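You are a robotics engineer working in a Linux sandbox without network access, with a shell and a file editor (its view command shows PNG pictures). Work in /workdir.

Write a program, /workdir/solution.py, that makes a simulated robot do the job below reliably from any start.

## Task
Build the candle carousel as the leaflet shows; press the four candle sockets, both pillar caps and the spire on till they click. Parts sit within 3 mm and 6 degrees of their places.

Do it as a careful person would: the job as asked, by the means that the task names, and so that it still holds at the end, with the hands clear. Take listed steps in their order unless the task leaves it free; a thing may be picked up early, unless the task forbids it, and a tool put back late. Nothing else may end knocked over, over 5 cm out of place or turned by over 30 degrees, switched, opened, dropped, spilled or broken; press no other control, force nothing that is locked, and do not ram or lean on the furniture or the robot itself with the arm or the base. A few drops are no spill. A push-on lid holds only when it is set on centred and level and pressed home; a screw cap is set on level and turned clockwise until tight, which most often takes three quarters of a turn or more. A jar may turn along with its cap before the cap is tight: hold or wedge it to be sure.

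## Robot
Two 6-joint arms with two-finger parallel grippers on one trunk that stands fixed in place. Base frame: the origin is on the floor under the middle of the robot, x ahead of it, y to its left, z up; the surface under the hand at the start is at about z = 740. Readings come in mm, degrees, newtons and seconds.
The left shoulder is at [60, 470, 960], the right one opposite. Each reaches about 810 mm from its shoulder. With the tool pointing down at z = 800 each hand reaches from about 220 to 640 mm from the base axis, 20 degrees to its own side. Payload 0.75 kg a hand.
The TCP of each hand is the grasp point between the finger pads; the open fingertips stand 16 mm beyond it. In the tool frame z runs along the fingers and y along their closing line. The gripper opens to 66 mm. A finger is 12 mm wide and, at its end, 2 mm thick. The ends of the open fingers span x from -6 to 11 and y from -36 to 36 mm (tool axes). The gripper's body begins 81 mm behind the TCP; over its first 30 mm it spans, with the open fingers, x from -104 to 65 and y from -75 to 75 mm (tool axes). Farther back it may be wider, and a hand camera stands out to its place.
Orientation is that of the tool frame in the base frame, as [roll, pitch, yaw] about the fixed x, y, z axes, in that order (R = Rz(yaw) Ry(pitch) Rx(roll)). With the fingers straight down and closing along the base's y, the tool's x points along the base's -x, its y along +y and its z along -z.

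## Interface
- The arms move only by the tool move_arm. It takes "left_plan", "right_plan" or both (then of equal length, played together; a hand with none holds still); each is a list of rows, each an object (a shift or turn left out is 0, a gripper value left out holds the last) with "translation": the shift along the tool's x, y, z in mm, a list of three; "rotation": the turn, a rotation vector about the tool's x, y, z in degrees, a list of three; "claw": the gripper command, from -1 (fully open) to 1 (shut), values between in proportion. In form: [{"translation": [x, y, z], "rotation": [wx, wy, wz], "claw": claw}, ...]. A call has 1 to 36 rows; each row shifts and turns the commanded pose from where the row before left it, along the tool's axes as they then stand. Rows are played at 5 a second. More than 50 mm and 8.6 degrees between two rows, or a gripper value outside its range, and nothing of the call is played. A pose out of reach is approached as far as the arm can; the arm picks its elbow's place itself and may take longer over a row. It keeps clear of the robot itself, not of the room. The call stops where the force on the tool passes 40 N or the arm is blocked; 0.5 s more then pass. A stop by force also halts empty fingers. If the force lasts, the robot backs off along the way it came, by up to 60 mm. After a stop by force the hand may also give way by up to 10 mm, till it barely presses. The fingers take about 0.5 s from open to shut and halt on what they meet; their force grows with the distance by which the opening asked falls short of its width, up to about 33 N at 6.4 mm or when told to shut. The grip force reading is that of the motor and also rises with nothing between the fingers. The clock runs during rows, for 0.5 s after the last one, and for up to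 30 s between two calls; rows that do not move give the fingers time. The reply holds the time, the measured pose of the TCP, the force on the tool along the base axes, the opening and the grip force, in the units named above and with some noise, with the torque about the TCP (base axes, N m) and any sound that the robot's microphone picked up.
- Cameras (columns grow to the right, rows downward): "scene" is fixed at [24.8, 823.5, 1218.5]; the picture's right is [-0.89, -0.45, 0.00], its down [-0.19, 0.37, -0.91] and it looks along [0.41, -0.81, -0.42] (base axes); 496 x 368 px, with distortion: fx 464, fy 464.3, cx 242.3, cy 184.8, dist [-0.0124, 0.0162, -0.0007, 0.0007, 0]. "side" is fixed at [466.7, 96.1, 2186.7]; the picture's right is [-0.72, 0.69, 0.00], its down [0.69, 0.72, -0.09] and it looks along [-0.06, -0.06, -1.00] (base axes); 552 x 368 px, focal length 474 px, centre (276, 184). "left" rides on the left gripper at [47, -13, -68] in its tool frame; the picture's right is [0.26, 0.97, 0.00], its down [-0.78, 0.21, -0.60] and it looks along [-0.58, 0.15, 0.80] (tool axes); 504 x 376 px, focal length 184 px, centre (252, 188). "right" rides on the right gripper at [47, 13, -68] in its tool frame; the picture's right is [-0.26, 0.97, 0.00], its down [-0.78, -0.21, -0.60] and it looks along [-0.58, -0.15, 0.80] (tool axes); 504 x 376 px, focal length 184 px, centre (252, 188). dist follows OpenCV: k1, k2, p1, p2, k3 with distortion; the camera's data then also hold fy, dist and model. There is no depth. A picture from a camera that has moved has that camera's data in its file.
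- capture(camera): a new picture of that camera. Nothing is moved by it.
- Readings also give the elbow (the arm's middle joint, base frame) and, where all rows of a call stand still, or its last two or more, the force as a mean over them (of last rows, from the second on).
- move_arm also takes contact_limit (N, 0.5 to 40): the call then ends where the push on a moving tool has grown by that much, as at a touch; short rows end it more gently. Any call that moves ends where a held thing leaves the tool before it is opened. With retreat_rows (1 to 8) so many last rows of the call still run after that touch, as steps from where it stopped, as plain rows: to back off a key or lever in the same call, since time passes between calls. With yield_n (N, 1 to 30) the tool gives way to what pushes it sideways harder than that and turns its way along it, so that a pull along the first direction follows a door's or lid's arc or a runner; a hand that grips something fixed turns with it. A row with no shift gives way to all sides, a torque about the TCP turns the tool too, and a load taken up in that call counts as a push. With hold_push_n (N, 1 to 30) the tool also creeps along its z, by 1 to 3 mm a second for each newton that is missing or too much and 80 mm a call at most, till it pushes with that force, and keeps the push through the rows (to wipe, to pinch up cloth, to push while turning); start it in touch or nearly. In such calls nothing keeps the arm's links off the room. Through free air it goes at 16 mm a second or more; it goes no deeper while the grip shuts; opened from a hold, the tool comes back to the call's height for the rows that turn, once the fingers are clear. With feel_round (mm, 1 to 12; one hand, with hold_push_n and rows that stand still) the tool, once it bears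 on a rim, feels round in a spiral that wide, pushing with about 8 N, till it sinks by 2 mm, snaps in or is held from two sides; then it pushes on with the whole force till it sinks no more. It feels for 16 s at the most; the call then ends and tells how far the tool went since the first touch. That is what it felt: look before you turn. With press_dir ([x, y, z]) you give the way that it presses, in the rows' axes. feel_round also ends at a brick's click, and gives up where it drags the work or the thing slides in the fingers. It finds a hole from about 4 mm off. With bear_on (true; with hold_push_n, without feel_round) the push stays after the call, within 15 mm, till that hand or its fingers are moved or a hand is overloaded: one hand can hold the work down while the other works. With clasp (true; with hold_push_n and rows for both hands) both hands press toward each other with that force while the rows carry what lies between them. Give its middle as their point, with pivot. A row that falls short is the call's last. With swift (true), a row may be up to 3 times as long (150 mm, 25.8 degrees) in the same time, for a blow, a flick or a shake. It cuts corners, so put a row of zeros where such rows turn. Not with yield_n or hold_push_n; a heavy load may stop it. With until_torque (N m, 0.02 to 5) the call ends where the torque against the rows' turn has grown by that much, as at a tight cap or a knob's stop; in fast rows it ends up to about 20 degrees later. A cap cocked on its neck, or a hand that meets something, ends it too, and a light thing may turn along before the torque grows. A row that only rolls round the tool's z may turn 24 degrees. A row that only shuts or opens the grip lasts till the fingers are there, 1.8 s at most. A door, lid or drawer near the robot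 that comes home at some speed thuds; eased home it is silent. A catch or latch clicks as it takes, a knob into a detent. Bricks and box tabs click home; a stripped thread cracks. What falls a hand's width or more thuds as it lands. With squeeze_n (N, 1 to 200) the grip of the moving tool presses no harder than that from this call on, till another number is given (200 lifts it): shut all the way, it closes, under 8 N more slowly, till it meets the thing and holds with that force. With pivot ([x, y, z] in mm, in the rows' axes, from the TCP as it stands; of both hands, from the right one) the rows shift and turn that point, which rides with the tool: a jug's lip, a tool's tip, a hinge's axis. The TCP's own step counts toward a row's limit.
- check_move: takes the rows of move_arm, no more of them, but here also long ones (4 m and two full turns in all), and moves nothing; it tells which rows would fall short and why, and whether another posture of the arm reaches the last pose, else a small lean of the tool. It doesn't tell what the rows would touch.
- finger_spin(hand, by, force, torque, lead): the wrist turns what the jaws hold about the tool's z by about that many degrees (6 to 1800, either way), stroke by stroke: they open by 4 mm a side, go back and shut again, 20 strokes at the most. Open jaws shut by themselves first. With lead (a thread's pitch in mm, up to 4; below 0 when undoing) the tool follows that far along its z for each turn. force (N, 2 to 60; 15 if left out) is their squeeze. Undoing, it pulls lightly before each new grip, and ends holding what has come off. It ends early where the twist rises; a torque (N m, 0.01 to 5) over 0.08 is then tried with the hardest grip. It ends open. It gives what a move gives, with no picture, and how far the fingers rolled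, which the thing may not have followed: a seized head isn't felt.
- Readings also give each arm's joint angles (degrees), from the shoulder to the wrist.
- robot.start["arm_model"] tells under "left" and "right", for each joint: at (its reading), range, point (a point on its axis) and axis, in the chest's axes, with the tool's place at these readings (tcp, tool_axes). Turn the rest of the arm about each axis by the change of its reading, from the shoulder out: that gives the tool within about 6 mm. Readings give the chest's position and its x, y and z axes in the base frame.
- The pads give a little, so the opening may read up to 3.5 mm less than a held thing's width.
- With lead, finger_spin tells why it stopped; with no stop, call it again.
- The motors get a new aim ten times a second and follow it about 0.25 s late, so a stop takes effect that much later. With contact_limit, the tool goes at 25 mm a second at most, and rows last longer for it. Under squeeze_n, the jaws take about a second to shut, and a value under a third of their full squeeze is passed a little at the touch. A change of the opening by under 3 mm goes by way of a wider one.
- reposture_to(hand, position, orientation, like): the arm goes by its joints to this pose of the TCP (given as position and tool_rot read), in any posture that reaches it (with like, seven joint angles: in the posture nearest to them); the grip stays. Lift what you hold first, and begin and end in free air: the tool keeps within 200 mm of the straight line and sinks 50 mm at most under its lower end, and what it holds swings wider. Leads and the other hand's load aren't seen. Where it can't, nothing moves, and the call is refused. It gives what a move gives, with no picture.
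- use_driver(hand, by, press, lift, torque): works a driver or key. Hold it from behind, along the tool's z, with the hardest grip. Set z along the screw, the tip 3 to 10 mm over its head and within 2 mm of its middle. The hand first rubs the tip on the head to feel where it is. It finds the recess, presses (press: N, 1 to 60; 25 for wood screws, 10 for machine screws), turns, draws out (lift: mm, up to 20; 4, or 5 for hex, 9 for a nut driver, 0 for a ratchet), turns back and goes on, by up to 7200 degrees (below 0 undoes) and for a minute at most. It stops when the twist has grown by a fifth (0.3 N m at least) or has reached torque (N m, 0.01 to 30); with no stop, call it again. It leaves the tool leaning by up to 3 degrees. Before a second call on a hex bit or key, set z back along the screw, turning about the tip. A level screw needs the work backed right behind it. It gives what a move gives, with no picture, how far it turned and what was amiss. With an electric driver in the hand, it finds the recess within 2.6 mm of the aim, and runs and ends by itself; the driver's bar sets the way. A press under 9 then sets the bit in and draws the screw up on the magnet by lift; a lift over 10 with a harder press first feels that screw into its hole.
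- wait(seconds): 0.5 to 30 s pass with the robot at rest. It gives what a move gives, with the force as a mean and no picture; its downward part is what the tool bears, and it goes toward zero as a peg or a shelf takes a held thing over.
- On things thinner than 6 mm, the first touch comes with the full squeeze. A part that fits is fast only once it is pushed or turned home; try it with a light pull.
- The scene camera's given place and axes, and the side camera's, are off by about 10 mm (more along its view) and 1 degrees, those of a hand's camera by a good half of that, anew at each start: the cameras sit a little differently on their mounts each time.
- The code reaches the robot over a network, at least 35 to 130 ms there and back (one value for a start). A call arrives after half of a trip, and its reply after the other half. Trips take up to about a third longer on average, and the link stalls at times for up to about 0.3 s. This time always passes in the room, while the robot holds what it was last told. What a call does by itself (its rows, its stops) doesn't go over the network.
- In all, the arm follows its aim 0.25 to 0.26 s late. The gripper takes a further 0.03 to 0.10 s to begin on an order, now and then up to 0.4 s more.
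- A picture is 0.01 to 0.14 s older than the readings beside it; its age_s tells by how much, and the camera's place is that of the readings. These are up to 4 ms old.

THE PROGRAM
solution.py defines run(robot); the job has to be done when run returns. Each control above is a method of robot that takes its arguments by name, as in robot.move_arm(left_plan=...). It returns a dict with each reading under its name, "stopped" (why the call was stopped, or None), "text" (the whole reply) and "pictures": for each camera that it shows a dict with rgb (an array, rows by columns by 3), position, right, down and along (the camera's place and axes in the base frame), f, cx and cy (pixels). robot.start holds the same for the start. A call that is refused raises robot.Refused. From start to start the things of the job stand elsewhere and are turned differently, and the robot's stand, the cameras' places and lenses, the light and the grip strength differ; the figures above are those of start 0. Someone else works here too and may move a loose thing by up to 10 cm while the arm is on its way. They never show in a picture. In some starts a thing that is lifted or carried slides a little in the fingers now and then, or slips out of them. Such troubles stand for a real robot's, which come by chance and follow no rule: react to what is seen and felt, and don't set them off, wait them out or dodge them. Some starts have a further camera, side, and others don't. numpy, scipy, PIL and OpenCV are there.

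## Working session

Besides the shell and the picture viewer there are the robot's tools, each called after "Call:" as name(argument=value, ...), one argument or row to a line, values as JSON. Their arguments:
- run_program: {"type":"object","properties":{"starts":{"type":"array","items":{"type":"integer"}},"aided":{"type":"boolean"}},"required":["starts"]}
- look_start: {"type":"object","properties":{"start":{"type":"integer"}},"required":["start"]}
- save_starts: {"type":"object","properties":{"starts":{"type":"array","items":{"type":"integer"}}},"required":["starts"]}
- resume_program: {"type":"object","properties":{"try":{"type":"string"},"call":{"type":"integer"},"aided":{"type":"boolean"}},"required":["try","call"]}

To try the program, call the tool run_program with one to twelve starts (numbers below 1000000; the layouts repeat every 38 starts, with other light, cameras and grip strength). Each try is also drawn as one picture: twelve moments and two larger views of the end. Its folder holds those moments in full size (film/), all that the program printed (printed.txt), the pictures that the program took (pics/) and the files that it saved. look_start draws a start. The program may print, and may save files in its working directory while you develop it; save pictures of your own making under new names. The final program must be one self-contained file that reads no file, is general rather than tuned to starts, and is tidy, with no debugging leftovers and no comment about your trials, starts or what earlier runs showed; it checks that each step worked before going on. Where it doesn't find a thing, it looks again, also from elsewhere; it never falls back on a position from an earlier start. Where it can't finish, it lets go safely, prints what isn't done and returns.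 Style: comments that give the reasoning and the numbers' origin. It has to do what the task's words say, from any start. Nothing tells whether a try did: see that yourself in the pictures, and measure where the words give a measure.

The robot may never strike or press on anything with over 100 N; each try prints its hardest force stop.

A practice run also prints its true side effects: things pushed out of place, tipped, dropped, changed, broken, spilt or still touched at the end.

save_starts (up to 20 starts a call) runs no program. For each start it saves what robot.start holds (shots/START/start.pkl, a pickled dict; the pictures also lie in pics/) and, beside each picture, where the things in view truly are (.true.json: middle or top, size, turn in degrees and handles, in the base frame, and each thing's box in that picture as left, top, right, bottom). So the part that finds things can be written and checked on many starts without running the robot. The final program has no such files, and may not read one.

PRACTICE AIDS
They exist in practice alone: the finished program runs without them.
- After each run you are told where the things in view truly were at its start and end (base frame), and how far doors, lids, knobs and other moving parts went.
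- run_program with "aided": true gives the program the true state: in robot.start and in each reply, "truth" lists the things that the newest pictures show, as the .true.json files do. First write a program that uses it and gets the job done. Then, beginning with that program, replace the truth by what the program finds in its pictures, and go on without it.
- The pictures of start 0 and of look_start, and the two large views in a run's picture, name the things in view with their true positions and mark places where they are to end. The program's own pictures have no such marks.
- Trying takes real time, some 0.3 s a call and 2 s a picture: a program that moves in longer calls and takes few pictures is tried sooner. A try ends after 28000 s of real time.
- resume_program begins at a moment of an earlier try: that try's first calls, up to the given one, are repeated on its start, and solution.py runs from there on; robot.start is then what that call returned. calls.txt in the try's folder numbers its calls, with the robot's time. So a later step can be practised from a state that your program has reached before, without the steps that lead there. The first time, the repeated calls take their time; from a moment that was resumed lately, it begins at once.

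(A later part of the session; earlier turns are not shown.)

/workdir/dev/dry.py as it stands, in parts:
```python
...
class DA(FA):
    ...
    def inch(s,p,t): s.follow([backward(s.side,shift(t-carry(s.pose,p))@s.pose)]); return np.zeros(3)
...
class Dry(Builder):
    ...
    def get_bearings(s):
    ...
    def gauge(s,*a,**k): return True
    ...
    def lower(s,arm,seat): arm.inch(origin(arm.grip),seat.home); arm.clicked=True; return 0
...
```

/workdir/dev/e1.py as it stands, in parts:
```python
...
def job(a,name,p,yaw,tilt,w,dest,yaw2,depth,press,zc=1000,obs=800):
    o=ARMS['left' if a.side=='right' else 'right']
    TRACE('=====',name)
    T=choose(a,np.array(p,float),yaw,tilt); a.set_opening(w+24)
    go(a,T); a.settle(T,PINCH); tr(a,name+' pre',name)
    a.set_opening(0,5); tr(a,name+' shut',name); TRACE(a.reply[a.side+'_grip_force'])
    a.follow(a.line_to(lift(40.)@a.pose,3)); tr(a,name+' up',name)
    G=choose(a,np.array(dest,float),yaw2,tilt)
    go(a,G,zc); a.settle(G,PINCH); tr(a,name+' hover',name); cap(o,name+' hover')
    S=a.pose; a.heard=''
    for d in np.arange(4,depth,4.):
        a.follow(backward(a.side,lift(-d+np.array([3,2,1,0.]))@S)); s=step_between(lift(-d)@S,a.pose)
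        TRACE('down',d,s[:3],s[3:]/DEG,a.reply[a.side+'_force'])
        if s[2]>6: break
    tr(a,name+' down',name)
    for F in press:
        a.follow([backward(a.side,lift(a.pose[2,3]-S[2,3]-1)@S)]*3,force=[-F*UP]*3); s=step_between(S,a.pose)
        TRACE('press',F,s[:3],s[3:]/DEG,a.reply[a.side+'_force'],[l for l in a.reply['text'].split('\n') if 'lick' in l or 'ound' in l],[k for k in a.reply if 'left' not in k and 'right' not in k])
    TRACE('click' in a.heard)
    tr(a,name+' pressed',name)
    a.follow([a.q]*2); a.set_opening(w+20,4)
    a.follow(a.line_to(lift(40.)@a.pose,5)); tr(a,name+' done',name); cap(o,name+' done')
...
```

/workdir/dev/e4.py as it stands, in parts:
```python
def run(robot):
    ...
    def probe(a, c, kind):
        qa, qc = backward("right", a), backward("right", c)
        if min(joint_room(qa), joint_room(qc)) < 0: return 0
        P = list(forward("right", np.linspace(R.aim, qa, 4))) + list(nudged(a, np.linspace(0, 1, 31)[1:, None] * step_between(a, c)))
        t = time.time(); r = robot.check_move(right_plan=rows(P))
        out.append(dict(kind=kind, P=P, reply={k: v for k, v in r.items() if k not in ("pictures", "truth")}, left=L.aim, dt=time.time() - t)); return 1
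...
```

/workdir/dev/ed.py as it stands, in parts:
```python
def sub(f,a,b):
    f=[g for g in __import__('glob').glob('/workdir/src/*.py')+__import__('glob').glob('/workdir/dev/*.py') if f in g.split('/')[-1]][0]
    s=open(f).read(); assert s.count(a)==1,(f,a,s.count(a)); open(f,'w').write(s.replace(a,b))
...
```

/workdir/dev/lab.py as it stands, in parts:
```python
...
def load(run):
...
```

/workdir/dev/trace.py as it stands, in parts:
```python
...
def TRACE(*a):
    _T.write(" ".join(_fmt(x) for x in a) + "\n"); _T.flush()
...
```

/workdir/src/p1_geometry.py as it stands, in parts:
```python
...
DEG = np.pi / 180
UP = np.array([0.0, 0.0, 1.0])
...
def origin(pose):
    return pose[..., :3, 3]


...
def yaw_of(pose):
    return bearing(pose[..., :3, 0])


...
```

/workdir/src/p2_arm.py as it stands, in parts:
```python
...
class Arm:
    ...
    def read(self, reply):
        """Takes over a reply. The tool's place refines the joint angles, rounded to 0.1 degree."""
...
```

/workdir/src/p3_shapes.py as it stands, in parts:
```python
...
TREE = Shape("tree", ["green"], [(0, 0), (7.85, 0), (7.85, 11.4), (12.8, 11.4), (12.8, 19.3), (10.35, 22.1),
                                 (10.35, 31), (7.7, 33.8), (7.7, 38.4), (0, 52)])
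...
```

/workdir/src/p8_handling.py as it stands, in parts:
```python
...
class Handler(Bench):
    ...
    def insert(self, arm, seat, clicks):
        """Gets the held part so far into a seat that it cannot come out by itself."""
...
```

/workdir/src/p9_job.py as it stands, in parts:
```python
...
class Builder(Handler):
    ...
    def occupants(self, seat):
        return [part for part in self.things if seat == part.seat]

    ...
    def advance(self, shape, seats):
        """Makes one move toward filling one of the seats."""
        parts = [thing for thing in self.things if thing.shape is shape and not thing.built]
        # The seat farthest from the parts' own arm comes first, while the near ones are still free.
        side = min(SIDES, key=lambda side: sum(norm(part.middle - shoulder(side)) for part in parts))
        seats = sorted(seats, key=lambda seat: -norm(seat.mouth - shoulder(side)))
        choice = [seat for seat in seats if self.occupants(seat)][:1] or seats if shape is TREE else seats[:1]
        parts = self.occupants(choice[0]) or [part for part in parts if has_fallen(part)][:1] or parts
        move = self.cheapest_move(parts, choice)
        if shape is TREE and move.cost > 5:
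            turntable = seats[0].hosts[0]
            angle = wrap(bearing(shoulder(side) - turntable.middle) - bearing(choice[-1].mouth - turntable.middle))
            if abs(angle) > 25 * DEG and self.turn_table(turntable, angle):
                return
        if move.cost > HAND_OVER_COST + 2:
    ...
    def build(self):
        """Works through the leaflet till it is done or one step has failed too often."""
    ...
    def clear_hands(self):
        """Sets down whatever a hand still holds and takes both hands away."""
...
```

```bash
cd /workdir && for f in dev/tail.py dev/trace.py dev/mk.sh dev/dry.py dev/dryall.sh dev/lab.py dev/sum.sh dev/ed.py dev/show.py; do echo "=== $f"; cat $f; done
```

```text
=== dev/tail.py

import io, base64, zlib
_M = open("moves.pkl", "wb"); _CALLS = [0]; _B = [None]
_play = Arm.play
def _logged(self, aims, opening=None):
    import sys
    before = self.aim, self.reading, self.slack
    try: _play(self, aims, opening)
    finally:
        f = sys._getframe(1)
        pickle.dump(dict(side=self.side, by=f.f_code.co_name, by2=f.f_back.f_code.co_name, before=before, aims=np.array(aims), reading=self.reading, way=self.way,
            errors=self.errors, t=self.reply["clock"], w=self.opening, force=self.reply[self.side + "_force"], free=f.f_locals.get("free"), held=self.held and self.held.shape.name), _M); _M.flush()
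Arm.play = _logged
class _Counting:
    def __init__(self, robot): self._r = robot
    def __getattr__(self, name):
        a = getattr(self._r, name)
        if name in ("move_arm", "capture", "reposture_to", "wait"):
            def call(**k):
                _CALLS[0] += 1
                return a(**k)
            return call
        return a
class _P(pickle.Pickler):
    def persistent_id(self, o):
        if isinstance(o, Shape): return [k for k, v in globals().items() if v is o][0]
        if isinstance(o, _Counting): return "_ROBOT"
        if isinstance(o, type) and o.__name__ in ("Builder", "Arm", "Thing", "Seat"): return o.__name__
        if isinstance(o, (Calibration, View)): return "_NONE"
class _U(pickle.Unpickler):
    def persistent_load(self, k): return globals()[k]
_NONE = None
_advance = Builder.advance
def _checkpointed(self, *a):
    f = io.BytesIO(); _P(f).dump(self)
    open("state_%d.txt" % _CALLS[0], "wb").write(base64.b64encode(zlib.compress(f.getvalue())))
    TRACE("STATE", _CALLS[0], "real", time.time() - _T0, "cpu", time.process_time())
    return _advance(self, *a)
Builder.advance = _checkpointed
_T0 = time.time()
def run(robot):
    global _ROBOT
    _ROBOT = robot = _Counting(robot)
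    try:
        if "_STATE" in globals():
            b = _U(io.BytesIO(zlib.decompress(base64.b64decode(_STATE)))).load(); _CALLS[0] = _AT
            for arm in b.arms: arm.read(robot.start)
        else:
            b = Builder(robot); b.get_bearings()
        b.build()
        print("done")
    except Exception:
        TRACE("".join(l for l in traceback.format_exc().splitlines(True) if not l.startswith("    ")))
        print(traceback.format_exc()[-100:])
=== dev/trace.py
import pickle, time, traceback
_T = open("trace.txt", "w"); _L = open("log.pkl", "wb"); _N = [0]; _TRUTH = [[]]
def _fmt(a):
    if isinstance(a, np.ndarray): return "[" + " ".join("%.1f" % x for x in a.ravel()) + "]"
    if isinstance(a, (float, np.floating)): return "%.2f" % a
    return str(a)
def TRACE(*a):
    _T.write(" ".join(_fmt(x) for x in a) + "\n"); _T.flush()
def SNAP(b, arm, reply):
    p = reply["pictures"][arm.side]; _TRUTH[0] = reply.get("truth") or []
    TRACE("  #%d" % _N[0], arm.side); _N[0] += 1
    pickle.dump(dict(h=arm.side, cam={k: p[k] for k in ("f", "cx", "cy")}, reading={a.side: a.reading for a in b.arms},
        w={a.side: a.opening for a in b.arms}, errors={a.side: a.errors for a in b.arms}, truth=reply.get("truth"),
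        grip={a.side: a.held and (b.things.index(a.held), a.grip) for a in b.arms}, t=max(a.reply["clock"] for a in b.arms),
        things=[(t.shape.name, t.pose) for t in b.things]), _L); _L.flush()

def TRUTH(part):
    c = [t for t in _TRUTH[0] if part.shape.name in t["name"]]
    if not c: return ""
    t = min(c, key=lambda t: np.abs(part.middle - t["centre"]).sum())
    return "truth %s z %s tilt %s" % (t["centre"][:2], t["foot_top_z"], t["tilt"])
cv2.setNumThreads(1)

=== dev/mk.sh
#!/bin/bash
# dev/mk.sh [RUN CALL]: dev build; with RUN CALL the checkpoint is embedded for resume_program
cd /workdir; cat src/p0_head.py dev/trace.py $(LC_ALL=C ls src/p*.py | grep -v p0_) dev/tail.py > solution.py
if [ -n "$1" ]; then echo "_AT = $2; _STATE = '$(cat runs/$1/state_$2.txt)'" >> solution.py; fi
python -m py_compile solution.py
=== dev/dry.py
"""plan-only run of the whole job on the things found in a logged survey"""
import sys; sys.path.insert(0,'/workdir/dev')
import lab
from lab import *
OUT=[]
lab.TRUTH=lambda p:''
def tr(*a):
    if a[0]=='MOVE': OUT.append('%s%s%.0f%s'%(a[1].split()[-1][:3],a[2][0].upper(),a[4],'' if a[-1]=='final' else '~'))
    if a[0]=='ASIDE': OUT.append('aside:%s%.0f'%(a[1].split()[-1][:3],a[3]))
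    if a[0]=='TURN': OUT.append('turn%d/%.0f'%(a[4]*10,a[1]))
    if a[0]=='STATION': OUT.append('(%.0f,%.0f)->(%.0f,%.0f) y%.0f'%(*a[1][:2],*a[2][:2],a[3]))
    if a[0]=='  travel' and a[4]<3: OUT.append('gap%.0f'%a[4])
    if a[0]=='  viewpoint' and (a[4]>2.5 or a[3]>290): OUT.append('view%.0f/%.1f'%(a[3],a[4]))
    if VERB: print(*a)
VERB=os.environ.get('V'); lab.TRACE=tr
class DA(FA):
    line_to=Arm.line_to; reply={'clock':0}; rows=0
    def follow(s,path,opening=None):
        if joint_room(np.array(path)).min()<-6*DEG: OUT.append('limit%.0f'%(joint_room(np.array(path)).min()/DEG))
        s.reading=path[-1]-s.errors[:6]; DA.rows+=len(path)+4
    def set_opening(s,w,rows=1): s.opening=w or s.width; DA.rows+=5
    def inch(s,p,t): s.follow([backward(s.side,shift(t-carry(s.pose,p))@s.pose)]); return np.zeros(3)
    def settle(s,p,t,tol): return s.inch(p,t)
    def press(s,*a): pass
class Dry(Builder):
    def __init__(s,run):
        s.arms=[DA(x) for x in SIDES]; s.floor=TABLE; s.random=np.random.default_rng(0); s.run=run; s.missing=[]; s.prepared=False; s.patience=0
    def get_bearings(s):
        f=f'/workdir/tmp/inv_{s.run}.pkl'
        if not os.path.exists(f):
            L=load(s.run); L=[e for e in L if not e['things']]; A={x:FA(x,L[-1]['errors'][x]) for x in SIDES}; V=[vw(e,A) for e in L]
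            s.base=find(BASE,standing_attitudes(BASE),V,[],IN_REACH,1)[0][1]
            T,m=s.inventory(V); print([x.name for x in m]) if m else 0
            pickle.dump(([(t.shape.name,t.pose,T.index(t.support) if t.support else None) for t in T],s.depth),open(f,'wb'))
        R,s.depth=pickle.load(open(f,'rb')); s.things=[Thing(SH[n],p) for n,p,_ in R]; s.base=s.things[0]
        for t,r in zip(s.things,R): t.support=None if r[2] is None else s.things[r[2]]
        for a in s.arms: a.reading=backward(a.side,survey_pose(a.side,*SURVEY[0])); a.width=0
    def picture(s,a): return None
    def measure(s,part,*a,**k):
        for x in s.arms: x.width=HANDLING[part.shape].width if part.shape in HANDLING else 0
        return True
    def gauge(s,*a,**k): return True
    def recover(s,t): raise GiveUp(str(t))
    def lower(s,arm,seat): arm.inch(origin(arm.grip),seat.home); arm.clicked=True; return 0
if __name__=='__main__':
  for run in sys.argv[1:]:
    OUT.clear(); t=time.time(); DA.rows=0
    try: d=Dry(run); d.get_bearings(); d.build()
    except (Trouble,GiveUp) as e: OUT.append('FAIL '+str(e))
    print(run[4:],' '.join(OUT),'| cpu %.0f rows %.0fs'%(time.time()-t,DA.rows/5),flush=True)
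=== dev/dryall.sh
#!/bin/bash
cd /workdir; ls tmp/inv_*.pkl | sed 's/.*inv_//; s/.pkl//' | xargs -P2 -n1 python dev/dry.py 2>&1
=== dev/lab.py
"""offline helpers: from lab import *"""
import os; os.environ['OMP_NUM_THREADS']='1'; os.environ['OPENBLAS_NUM_THREADS']='1'
import glob,pickle,sys,time
for _f in sorted(glob.glob('/workdir/src/p*.py')): exec(compile(open(_f).read(),_f,'exec'))
np.set_printoptions(precision=2,suppress=True,linewidth=200)
def TRACE(*a): print(*[('%.2f'%x if isinstance(x,float) else x) for x in a])
class FA:
    def __init__(s,side,errors=None): s.side=side; s.errors=np.zeros(12) if errors is None else errors; s.reading=np.array([0,0,90,0,90,0.])*DEG; s.opening=66; s.held=None; s.grip=None
    q=Arm.q; pose=Arm.pose; mirrored=Arm.mirrored
    clicked=False
    def read(s,r): Arm.read(s,r)
def arms0():
    return {'left':FA('left',np.r_[np.array([-0.551,0.133,0.039,0.532,-1.469,0.675])*DEG,-4.4,1.15,1.0,0,0,0]),
            'right':FA('right',np.r_[np.array([0.122,-0.026,0.591,-0.53,-0.914,1.23])*DEG,-.87,2.64,.73,np.array([-.52,-.36,.06])*DEG])}
def view_of(e,arms):
    for s,a in arms.items():
        if 'reading' in e: a.reading=e['reading'][s]; a.opening=e['w'][s]
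        elif 'q' in e: a.reading=e['q'][s]-arms0()[s].errors[:6]; a.opening=e['w'][s]
        else: a.read(e['last'])
    return View(arms[e['h']],e['pics'][e['h']],list(arms.values()))
def draw(view,things,others=None,size=480,around=None,half=None,text=''):
    P=[view.outline(t,others if others is not None else things) for t in things]
    U=[view.trace(t.pose,p[0])[0] for t,p in zip(things,P)]
    if around is None:
        u=U[0] if len(U[0]) else np.array([[0,0],[504,376]]); c=(u.min(0)+u.max(0))/2; h=half or np.ptp(u,axis=0).max()/2*1.15+6
    else: c=view.project(np.array(around,float)) if len(around)==3 else np.array(around,float); h=half
    s=size/(2*h); A=np.array([[-s,0,size/2+s*c[0]],[0,-s,size/2+s*c[1]]])
    im=cv2.warpAffine((255*(view.rgb[...,::-1]/255)**.75).astype(np.uint8),A,(size,size),flags=cv2.INTER_CUBIC)
    for k,u in enumerate(U):
        for x in u@A[:,:2].T+A[:,2]: cv2.circle(im,(int(x[0]*4),int(x[1]*4)),4,[(255,255,0),(255,0,255),(0,255,0),(255,80,0)][k%4],-1,cv2.LINE_AA,2)
    cv2.putText(im,text,(4,14),0,.45,(0,0,255)); return im
def sheet(ims,cols,out='/workdir/tmp/a.png'):
    ims=list(ims)
    while len(ims)%cols: ims.append(ims[0]*0)
    cv2.imwrite(out,np.vstack([np.hstack(ims[k:k+cols]) for k in range(0,len(ims),cols)]))
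def fitshape(make,x0,groups,sig=3.,vd=(.4,.12),iters=4,reach=2,verbose=True):
    """groups: list of (thing, views, doubt6[, others]); returns params (last = edge bias px is printed only)"""
    x=np.array(x0,float); n=len(x); init=[g[0].pose.copy() for g in groups]
    for it in range(iters):
        sh=make(*x); alt=[make(*(x+.25*e)) for e in np.eye(n)]
        H=np.diag(np.r_[np.ones(n)/np.square(sig),1e6]); g=H@np.r_[x0-x,0]; R=[]
        for (t,V,d,*O),p0 in zip(groups,init):
            O=O[0] if O else []
            t.shape=sh
            for v in V: v.recalibrate()
            fit({t:(p0,0*UP,d)},V,O,(reach+1,reach),vd); rows=[];res=[];W=[]
            for k,v in enumerate(V):
                s,w,_=v.outline(t,O,1.5)
                if len(w)<3: continue
                u,nn=v.trace(t.pose,s); off,cl=v.nearest_edges(u,nn,reach); J=np.zeros((len(u),n+7+6*len(V)))
                for j,a in enumerate(alt):
                    u2,n2=v.trace(t.pose,v.outline(Thing(a,t.pose),[],.4)[0])
                    D=((u[:,None]-u2)**2).sum(2)+30*(1-nn@n2.T); m=D.argmin(1); J[:,j]=((u2[m]-u)*(n2[m]+nn)/2).sum(1)/.25; cl=cl*(D.min(1)<1.5)
                P=carry(t.pose,s[0]); sl=((v.project(P+.01*np.eye(3)[:,None])-u)*nn).sum(2).T/.01; J[:,n]=1
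                J[:,n+1:n+7]=np.c_[sl,np.cross(P-origin(t.pose),sl)]; J[:,n+7+6*k:n+13+6*k]=np.c_[sl,np.cross(P-origin(v.pose),sl)]
                rows.append(J);res.append(off);W.append(w*cl/(1+(off/(.4*reach))**2)**2/.36)
            J=np.vstack(rows);r=np.concatenate(res);W=np.concatenate(W); R.append(r[W>.1])
            A=J.T@(J*W[:,None])+np.diag(np.r_[np.zeros(n+1),np.maximum(d,1e-5)**-2.,np.tile(np.repeat([vd[0],vd[1]*DEG],3),len(V))**-2.]); b=J.T@(W*r)
            S=np.linalg.solve(A[n+1:,n+1:],np.c_[A[n+1:,:n+1],b[n+1:]]); H+=A[:n+1,:n+1]-A[:n+1,n+1:]@S[:,:-1]; g+=b[:n+1]-A[:n+1,n+1:]@S[:,-1]
        x+=np.linalg.solve(H,g)[:n]; H2=H.copy(); H2[n,n]-=1e6-1
    if verbose: print(sh.name,x,'+-',np.sqrt(np.diag(inverse(H)))[:n],'mad %.3f'%np.median(abs(np.concatenate(R))),'bias %.2f'%np.linalg.solve(H2,g)[n])
    for g in groups: g[0].shape=make(*x)
    return x
SH={s.name:s for s in list(globals().values()) if isinstance(s,Shape)}
def load(run):
    d=glob.glob(f'/workdir/runs/{run}')[0]; f=open(d+'/log.pkl','rb'); L=[]
    try:
        while True: L.append(pickle.load(f))
    except EOFError: pass
    P=sorted([p for p in glob.glob(d+'/pics/*.png') if not os.path.basename(p).startswith('000_')],key=lambda p:int(os.path.basename(p).split('_')[0]))
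    assert len(P)==len(L),(len(P),len(L))
    for e,p in zip(L,P): e['file']=p
    return L
def vw(e,arms=None):
    if arms is None: arms={s:FA(s,e['errors'][s]) for s in SIDES}
    for s,a in arms.items(): a.reading=e['reading'][s]; a.opening=e['w'][s]
    return View(arms[e['h']],dict(e['cam'],rgb=cv2.imread(e['file'])[...,::-1]),list(arms.values()))
def things_of(e): return [Thing(SH[n],p) for n,p in e['things']]
def truth(start):
    import json
    return json.load(open(f'/workdir/shots/{start%38}/pics/000_scene.true.json'))['things']
def moves(run):
    f=open(glob.glob(f'/workdir/runs/{run}')[0]+'/moves.pkl','rb'); L=[]
    try:
        while True: L.append(pickle.load(f))
    except EOFError: return L
=== dev/sum.sh
#!/bin/bash
# short summary of a run's trace
awk '/^MOVE|^ASIDE/{s=$0; sub(/ \[.*/,"",s); printf "\n%s", s; next} /lowered/{printf " L%.0f", $2; next} /HEARD/{printf " %s", $2; next} /^  #/{n=$1; next} /^TROUBLE|^FOUND|^TURN|GiveUp|Error/{printf "\n  !%s %s", n, substr($0,1,130); next} /^PLACED/{s=$0; sub(/^[^[]*/,"",s); sub(/truth \[[^]]*\]/,"",s); printf " %s %s", n, s}' /workdir/runs/$1/trace.txt; echo
=== dev/ed.py
def sub(f,a,b):
    f=[g for g in __import__('glob').glob('/workdir/src/*.py')+__import__('glob').glob('/workdir/dev/*.py') if f in g.split('/')[-1]][0]
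    s=open(f).read(); assert s.count(a)==1,(f,a,s.count(a)); open(f,'w').write(s.replace(a,b))
def between(f,a,b,new):
    f=[g for g in __import__('glob').glob('/workdir/src/*.py') if f in g.split('/')[-1]][0]
    s=open(f).read(); assert s.count(a)==1,(f,a,s.count(a)); i=s.index(a); j=s.index(b,i+len(a)) if b else len(s); open(f,'w').write(s[:i]+new+s[j:])
=== dev/show.py
"""show.py RUN NAME HALF pics... : crops around the held (or the named, nearest to the gripper) thing with the model drawn"""
import sys; sys.path.insert(0,'/workdir/dev')
from lab import *
L=load(sys.argv[1]); name=sys.argv[2]; half=float(sys.argv[3]); ims=[]; N=[int(n) for n in sys.argv[4:]]
for n in N:
    e=L[n]; v=vw(e); T=things_of(e); tips=[origin(forward(s,e['reading'][s]+e['errors'][s][:6])) for s in SIDES]
    t=min([t for t in T if name in t.shape.name],key=lambda t:min(norm(t.middle-p) for p in tips))
    c=carry(t.pose,float(os.environ.get('Z',0))*UP)
    ims.append(draw(v,[] if os.environ.get('BARE') else [t]+[o for o in T if o is not t and norm((o.middle-c)[:2])<90],T,size=int(os.environ.get('S',320)),around=c,half=half*v.focal/norm(c-origin(v.pose)),text='%d %s'%(n,e['h'])))
sheet(ims,min(len(N),int(os.environ.get('C',4))))
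```

```bash
cd /workdir && cat > dev/tail.py <<'EOF'

import io, base64, zlib
_M = open("moves.pkl", "wb"); _CALLS = [0]
_play = Arm.play
def _logged(self, aims, openings=()):
    import sys
    before = self.aim, self.reading, self.bias.copy()
    try: _play(self, aims, openings)
    finally:
        f = sys._getframe(1)
        pickle.dump(dict(side=self.side, by=f.f_code.co_name, by2=f.f_back.f_code.co_name, before=before, aims=np.array(aims), reading=self.reading, way=self.way, call=_CALLS[0],
            errors=self.errors, t=_LAST[0]["clock"], w=self.opening, force=_LAST[0][self.side + "_force"], gf=_LAST[0][self.side + "_grip_force"], free=f.f_locals.get("free"), held=self.held and self.held.shape.name), _M); _M.flush()
Arm.play = _logged
class _Counting:
    def __init__(self, robot): self._r = robot
    def __getattr__(self, name):
        a = getattr(self._r, name)
        if name in ("move_arm", "capture", "reposture_to", "wait", "check_move"):
            def call(**k):
                _CALLS[0] += 1
                try: r = a(**k)
                except self._r.Refused as e:
                    TRACE("REFUSED", _CALLS[0], name, str(e)[:300]); raise
                if name in ("move_arm", "reposture_to", "wait"):
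                    _LAST[0] = {x: y for x, y in r.items() if x != "pictures"}
                    if r.get("heard"): TRACE("  HEARD", r["heard"], _CALLS[0])
                    if r.get("stopped"): TRACE("STOPPED", _CALLS[0], r["stopped"])
                    odd = [l for l in r.get("text", "").splitlines() if l.strip() and not re.match(r"(clock|left_|right_|chest|heard)", l)]
                    key = re.sub(r"[-\d.]+", "#", " | ".join(odd))
                    _SEEN[key] += 1
                    if _SEEN[key] < 4: TRACE("TEXT", _CALLS[0], name, " | ".join(odd)[:400])
                return r
            return call
        return a
_SEEN = collections.Counter()
class _P(pickle.Pickler):
    def persistent_id(self, o):
        if isinstance(o, Shape): return [k for k, v in globals().items() if v is o][0]
        if isinstance(o, _Counting): return "_ROBOT"
        if isinstance(o, type) and o.__name__ in ("Builder", "Arm", "Thing", "Seat"): return o.__name__
        if isinstance(o, (Calibration, View)): return "_NONE"
class _U(pickle.Unpickler):
    def persistent_load(self, k): return globals()[k]
_NONE = None
def _checkpointed(method):
    def call(self, *a):
        f = io.BytesIO(); _P(f).dump(self)
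        open("state_%d.txt" % _CALLS[0], "wb").write(base64.b64encode(zlib.compress(f.getvalue())))
        TRACE("STATE", _CALLS[0], "t", _LAST[0]["clock"], "real", time.time() - _T0, "cpu", time.process_time())
        return method(self, *a)
    return call
Builder.advance = _checkpointed(Builder.advance); Builder.prepare = _checkpointed(Builder.prepare)
_T0 = time.time(); _run = run; _init = Builder.__init__
def _resumed(self, robot):
    b = _U(io.BytesIO(zlib.decompress(base64.b64decode(_STATE)))).load(); _CALLS[0] = _AT
    _init(self, robot); vars(self).update(vars(b))
    for arm in self.arms: arm.read(robot.start)
def run(robot):
    global _ROBOT
    _ROBOT = robot = _Counting(robot); _LAST[0] = robot.start
    if "_STATE" in globals(): Builder.__init__ = _resumed
    try:
        _run(robot)
        TRACE("END", _CALLS[0], "t", _LAST[0]["clock"], "real", time.time() - _T0, "cpu", time.process_time())
    except Exception:
        TRACE("".join(l for l in traceback.format_exc().splitlines(True) if not l.startswith("    ")))
        print(traceback.format_exc()[-100:])
EOF
python - <<'EOF'
import sys; sys.path.insert(0,'dev')
from ed import *
sub('trace.py','_TRUTH = [[]]','_TRUTH = [[]]; _LAST = [None]')
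sub('trace.py','t=max(a.reply["clock"] for a in b.arms)','t=_LAST[0]["clock"]')
sub('trace.py','grip={a.side: a.held and (b.things.index(a.held), a.grip) for a in b.arms}','grip={a.side: a.held and (b.things.index(a.held), a.grip) for a in b.arms},\n        support=[b.things.index(t.support) if t.support in b.things else None for t in b.things]')
sub('dry.py',"""    line_to=Arm.line_to; reply={'clock':0}; rows=0
    def follow(s,path,opening=None):""","""    line_to=Arm.line_to; rows=0; force=0
    def anchor(s): DA.rows+=4
    def relax(s): DA.rows+=5
    def follow(s,path):""")
sub('dry.py',"def inch(s,p,t):","def inch(s,p,t,free=True):")
sub('dry.py',"""    def gauge(s,*a,**k): return True
""","""    def gauge(s,*a,**k): return 1
    def measure_carrier(s,*a): return True
    def sits_right(s,*a): return True
    def press_home(s,arm,mouth): return 8
""")
sub('dry.py',"def lower(s,arm,seat): arm.inch(origin(arm.grip),seat.home); arm.clicked=True; return 0","def lower(s,arm,mouth,depth): arm.inch(origin(arm.grip),mouth-depth*UP); arm.clicked=True; return depth")
sub('dry.py',"s.missing=[]; s.prepared=False; s.patience=0","s.missing=[]; s.prepared=False; s.things=[]")
sub('dry.py',"try: d=Dry(run); d.get_bearings(); d.build()","try: d=Dry(run); d.build(); d.clear_hands()")
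sub('p9',"choice = [seat for seat in seats if self.occupants(seat)][:1] or seats if shape is TREE else seats[:1]","choice = [seat for seat in seats if self.occupants(seat)][:1] or (seats if shape is TREE else seats[:1])")
EOF
ls runs; ls tmp/inv*; time python dev/dry.py 013_start7
```

```text
002_start1
004_start0
005_start0
006_start0
007_start0
008_start0
008_start15
008_start18
008_start20
008_start23
008_start4
009_start38
010_start0
011_start0
011_start1
011_start2
011_start3
011_start4
011_start5
012_start1
012_start12
012_start13
012_start2
012_start21
012_start25
012_start27
012_start30
012_start35
012_start5
012_start7
012_start9
013_start0
013_start12
013_start3
013_start7
014_start0
014_start12
014_start20
014_start3
014_start5
014_start7
015_start0
tmp/inv_013_start3.pkl
tmp/inv_013_start7.pklTraceback (most recent call last):
  File "/workdir/dev/dry.py", line 53, in <module>
    try: d=Dry(run); d.build(); d.clear_hands()
                     ~~~~~~~^^
  File "/workdir/src/p9_job.py", line 398, in build
    self.prepare()
    ~~~~~~~~~~~~^^
  File "/workdir/src/p9_job.py", line 111, in prepare
    self.set_aside(part, ghosts)
    ~~~~~~~~~~~~~~^^^^^^^^^^^^^^
  File "/workdir/src/p9_job.py", line 73, in set_aside
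    TRACE("ASIDE", part.shape.name, move.arm.side, "cost", move.cost, origin(part.pose), move.seat.mouth)
    ~~~~~^^^^^^^^^^^^^^^^^^^^^^^^^^^^^^^^^^^^^^^^^^^^^^^^^^^^^^^^^^^^^^^^^^^^^^^^^^^^^^^^^^^^^^^^^^^^^^^^
  File "/workdir/dev/dry.py", line 9, in tr
    if a[0]=='ASIDE': OUT.append('aside:%s%.0f'%(a[1].split()[-1][:3],a[3]))
                                 ~~~~~~~~~~~~~~^~~~~~~~~~~~~~~~~~~~~~~~~~~~
TypeError: must be real number, not str

real	0m0.650s
user	0m0.579s
sys	0m0.052s
```

```bash
cd /workdir && python - <<'EOF'
import sys; sys.path.insert(0,'dev')
from ed import *
sub('dry.py',"(a[1].split()[-1][:3],a[3]))","(a[1].split()[-1][:3],a[4]))")
EOF
for r in runs/012_* runs/013_* runs/014_*; do echo $r $(ls $r | grep -v state_ | tr '\n' ' ') $(ls $r/pics | grep -c png); done; time python dev/dry.py 013_start7 013_start3
```

```text
runs/012_start1 log.pkl pics printed.txt solution.py trace.txt 26
runs/012_start12 calls.txt film film.png log.pkl pics printed.txt solution.py trace.txt 26
runs/012_start13 log.pkl pics printed.txt solution.py trace.txt 18
runs/012_start2 calls.txt film film.png log.pkl pics printed.txt solution.py trace.txt 26
runs/012_start21 calls.txt film film.png log.pkl pics printed.txt solution.py trace.txt 26
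runs/012_start25 log.pkl pics printed.txt solution.py trace.txt 17
runs/012_start27 calls.txt film film.png log.pkl pics printed.txt solution.py trace.txt 26
runs/012_start30 log.pkl pics printed.txt solution.py trace.txt 18
runs/012_start35 calls.txt film film.png log.pkl pics printed.txt solution.py trace.txt 26
runs/012_start5 log.pkl pics printed.txt solution.py trace.txt 24
runs/012_start7 calls.txt film film.png log.pkl pics printed.txt solution.py trace.txt 25
runs/012_start9 calls.txt film film.png log.pkl pics printed.txt solution.py trace.txt 27
runs/013_start0 calls.txt film film.png log.pkl pics printed.txt solution.py trace.txt 57
runs/013_start12 calls.txt film film.png log.pkl pics printed.txt solution.py trace.txt 29
runs/013_start3 calls.txt film film.png log.pkl pics printed.txt solution.py trace.txt 31
runs/013_start7 calls.txt film film.png log.pkl pics printed.txt solution.py trace.txt 22
runs/014_start0 calls.txt film film.png log.pkl moves.pkl pics printed.txt solution.py trace.txt 61
runs/014_start12 calls.txt film film.png log.pkl moves.pkl pics printed.txt solution.py trace.txt 311
runs/014_start20 calls.txt film film.png log.pkl moves.pkl pics printed.txt solution.py trace.txt 148
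runs/014_start3 calls.txt film film.png log.pkl moves.pkl pics printed.txt solution.py trace.txt 293
runs/014_start5 calls.txt film film.png log.pkl moves.pkl pics printed.txt solution.py trace.txt 62
runs/014_start7 calls.txt film film.png log.pkl moves.pkl pics printed.txt solution.py trace.txt 280
start7 (602,71)->(452,36) y-88 aside:tre1 aside:spi1 aside:cap1 socL3 socL2 socL2 socL2 busR2 turR1 treR4 treL4 treR4 pilR5 pilR1 canL1~ canL3 canL2~ canR3 canL39 canL3 barR3 capR2 capL1 fanL1 spiR2 | cpu 16 rows 1086s
start3 (488,12)->(452,4) y77 socR5 socL3 socL3 socL2 busR2 turR1 treL4 treR5 turn110/-109 treR5 pilR6 pilR1 canR5 canL6 canL2 canL2 barR3 capL1 capR2 fanL2 spiR3 | cpu 13 rows 961s
real	0m29.321s
user	0m29.268s
sys	0m0.036s
```

```bash
cd /workdir && python - <<'EOF'
import json
d=json.load(open('shots/7/pics/000_scene.true.json'))
print(d.keys())
for t in d['things']: print({k:v for k,v in t.items() if k not in('box',)})
EOF
python - <<'EOF'
import sys; sys.path.insert(0,'/workdir/dev')
from lab import *
R,depth=pickle.load(open('/workdir/tmp/inv_013_start7.pkl','rb'))
for n,p,s in R: print(n,origin(p),round(yaw_of(p)/DEG))
EOF
sed -n 1,30p /workdir/tmp/feas.py
```

```text
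dict_keys(['time_s', 'things'])
{'name': 'carousel base', 'centre': [603.0, 75.0, 749.0], 'size': [200.0, 200.0, 18.0], 'yaw': -88.0, 'tilt': 0, 'foot_top_z': [740.0, 758.0]}
{'name': 'red candle', 'centre': [484.0, 463.0, 780.0], 'size': [13.0, 13.0, 73.0], 'yaw': -100.0, 'tilt': 0, 'foot_top_z': [744.0, 817.0]}
{'name': 'red candle', 'centre': [475.0, 408.0, 780.0], 'size': [13.0, 13.0, 73.0], 'yaw': -100.0, 'tilt': 0, 'foot_top_z': [744.0, 817.0]}
{'name': 'red candle', 'centre': [465.0, 352.0, 780.0], 'size': [13.0, 13.0, 73.0], 'yaw': -100.0, 'tilt': 0, 'foot_top_z': [744.0, 817.0]}
{'name': 'red candle', 'centre': [456.0, 297.0, 780.0], 'size': [13.0, 13.0, 73.0], 'yaw': -100.0, 'tilt': 0, 'foot_top_z': [744.0, 817.0]}
{'name': 'spindle bush', 'centre': [521.0, -211.0, 750.0], 'size': [20.0, 20.0, 20.0], 'yaw': 109.0, 'tilt': 0, 'foot_top_z': [740.0, 760.0]}
{'name': 'turntable', 'centre': [602.0, -237.0, 844.0], 'size': [92.0, 92.0, 191.0], 'yaw': -91.0, 'tilt': 0, 'foot_top_z': [749.0, 940.0]}
{'name': 'wooden tree', 'centre': [541.0, -353.0, 766.0], 'size': [26.0, 26.0, 52.0], 'yaw': 111.0, 'tilt': 0, 'foot_top_z': [740.0, 792.0]}
{'name': 'wooden tree', 'centre': [718.0, -253.0, 766.0], 'size': [26.0, 26.0, 52.0], 'yaw': 102.0, 'tilt': 0, 'foot_top_z': [740.0, 792.0]}
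{'name': 'wooden tree', 'centre': [457.0, 52.0, 766.0], 'size': [26.0, 26.0, 52.0], 'yaw': 132.0, 'tilt': 0, 'foot_top_z': [740.0, 792.0]}
{'name': 'pillar', 'centre': [606.0, -92.0, 818.0], 'size': [16.0, 16.0, 148.0], 'yaw': -91.0, 'tilt': 0, 'foot_top_z': [744.0, 892.0]}
{'name': 'pillar', 'centre': [604.0, -147.0, 818.0], 'size': [16.0, 16.0, 148.0], 'yaw': -91.0, 'tilt': 0, 'foot_top_z': [744.0, 892.0]}
{'name': 'cross bar', 'centre': [465.0, -193.0, 745.0], 'size': [170.0, 22.0, 10.0], 'yaw': -100.0, 'tilt': 0, 'foot_top_z': [740.0, 750.0]}
{'name': 'carousel fan', 'centre': [642.0, 340.0, 756.0], 'size': [159.0, 159.0, 32.0], 'yaw': 11.0, 'tilt': 0, 'foot_top_z': [740.0, 772.0]}
{'name': 'candle socket', 'centre': [429.0, 472.0, 763.0], 'size': [28.0, 28.0, 26.0], 'yaw': -100.0, 'tilt': 0, 'foot_top_z': [750.0, 776.0]}
{'name': 'candle socket', 'centre': [420.0, 417.0, 763.0], 'size': [28.0, 28.0, 26.0], 'yaw': -100.0, 'tilt': 0, 'foot_top_z': [750.0, 776.0]}
base [601.89  70.66 739.69] -88
candle rack [442.8  381.76 738.55] -100
candle [484.79 459.55 742.55] -100
candle socket [429.54 469.51 748.55] -100
candle [475.47 405.19 742.55] -100
candle socket [420.06 414.24 748.55] -100
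candle [465.54 349.28 742.55] -100
candle socket [409.85 358.51 748.55] -100
candle [456.05 294.69 742.55] -100
candle socket [400.75 303.51 748.55] -100
pillar rack [ 601.01 -180.68  740.1 ] -92
pillar [603.41 -95.71 744.1 ] -92
pillar [ 601.23 -150.83  744.1 ] -92
turntable [ 599.89 -240.5   749.1 ] -62
fan [641.7  336.17 739.34] 10
cross bar [ 462.46 -195.87  739.73] 79
tree [ 537.46 -356.26  739.19] 0
tree [454.57  49.59 740.12] 0
tree [ 715.43 -256.15  739.04] 0
pillar cap [362.58  75.45 739.92] 0
pillar cap [365.54 -73.57 739.99] 0
spire [464.88 -81.13 739.48] 0
bush [ 518.54 -214.26  739.5 ] 0
import sys; sys.path.insert(0,'dev')
from lab import *
PINCH=np.array([2.5,0,8.])
GR={SOCKET:(18,[22]),CANDLE:(12.8,[50]),BUSH:(20,[21]),TREE:(20.7,[31]),PILLAR:(15.8,[85,118]),TURNTABLE:(8,[125,142]),BAR:(21.5,[11.5]),CAP:(19.7,[12]),FAN:(23.8,[27]),SPIRE:(13.8,[12])}
TILTS=np.array([0,10,20,30,40,48,56])
def opts(side,sh,pose,things,rise):
    w,hs=GR[sh]; sp=Space(side,w+14,things); out=[]
    yaws=np.arange(36)*10*DEG if sh is not BAR else np.array([0,np.pi])
    for t in TILTS:
        out.append(min(sp.best(pose@turn(2,yaws)@shift([x,0,h])@hand_attitude(0,t*DEG)@shift(-PINCH),rise=(0,rise))[0] for h in hs for x in ((-25,0) if sh is BAR else (0,))))
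    return np.array(out)
def study(x,y,yaw,show=True):
    B=standing([x,y,740],yaw*DEG); T=[Thing(BASE,B)]; TT=standing([x,y,749],np.pi)
    steps=[(SOCKET,B@shift(p-8*UP),20) for p in SOCKET_HOLES]+[(BUSH,B@lift(4),26),(TURNTABLE,TT,26)]+[(TREE,TT@shift(p-6*UP),20) for p in TREE_HOLES[::-1]]
    P=sorted([B@shift(p-14*UP) for p in PILLAR_HOLES],key=lambda p:-norm(origin(p)-shoulder('right')))
    steps+=[(PILLAR,p,26) for p in P]+[(CANDLE,p,26) for p in sorted([B@shift(p+3*UP) for p in SOCKET_HOLES],key=lambda p:-norm(origin(p)-shoulder('left')))]+[(BAR,B@lift(132),78)]+[(CAP,p@lift(138),22) for p in P]+[(FAN,TT@lift(150),52),(SPIRE,TT@lift(182),20)]
    s=''
    for sh,p,r in steps:
        o=[opts(side,sh,p,T,r) for side in SIDES]
        s+=' '+sh.name.split()[-1][:3]+':'+'/'.join('-' if np.isinf(c.min()) else '%.0f'%min(c.min(),9) for c in o)
        T.append(Thing(sh,p))
    print(x,y,'%4d'%yaw,s)
if __name__=='__main__':
  t=time.time()
  for x,y in ((350,-40),(420,-30),(470,0),(470,-50),(520,0)):
    for yaw in (90,0,45,-45): study(x,y,yaw)
  print(time.time()-t)
```

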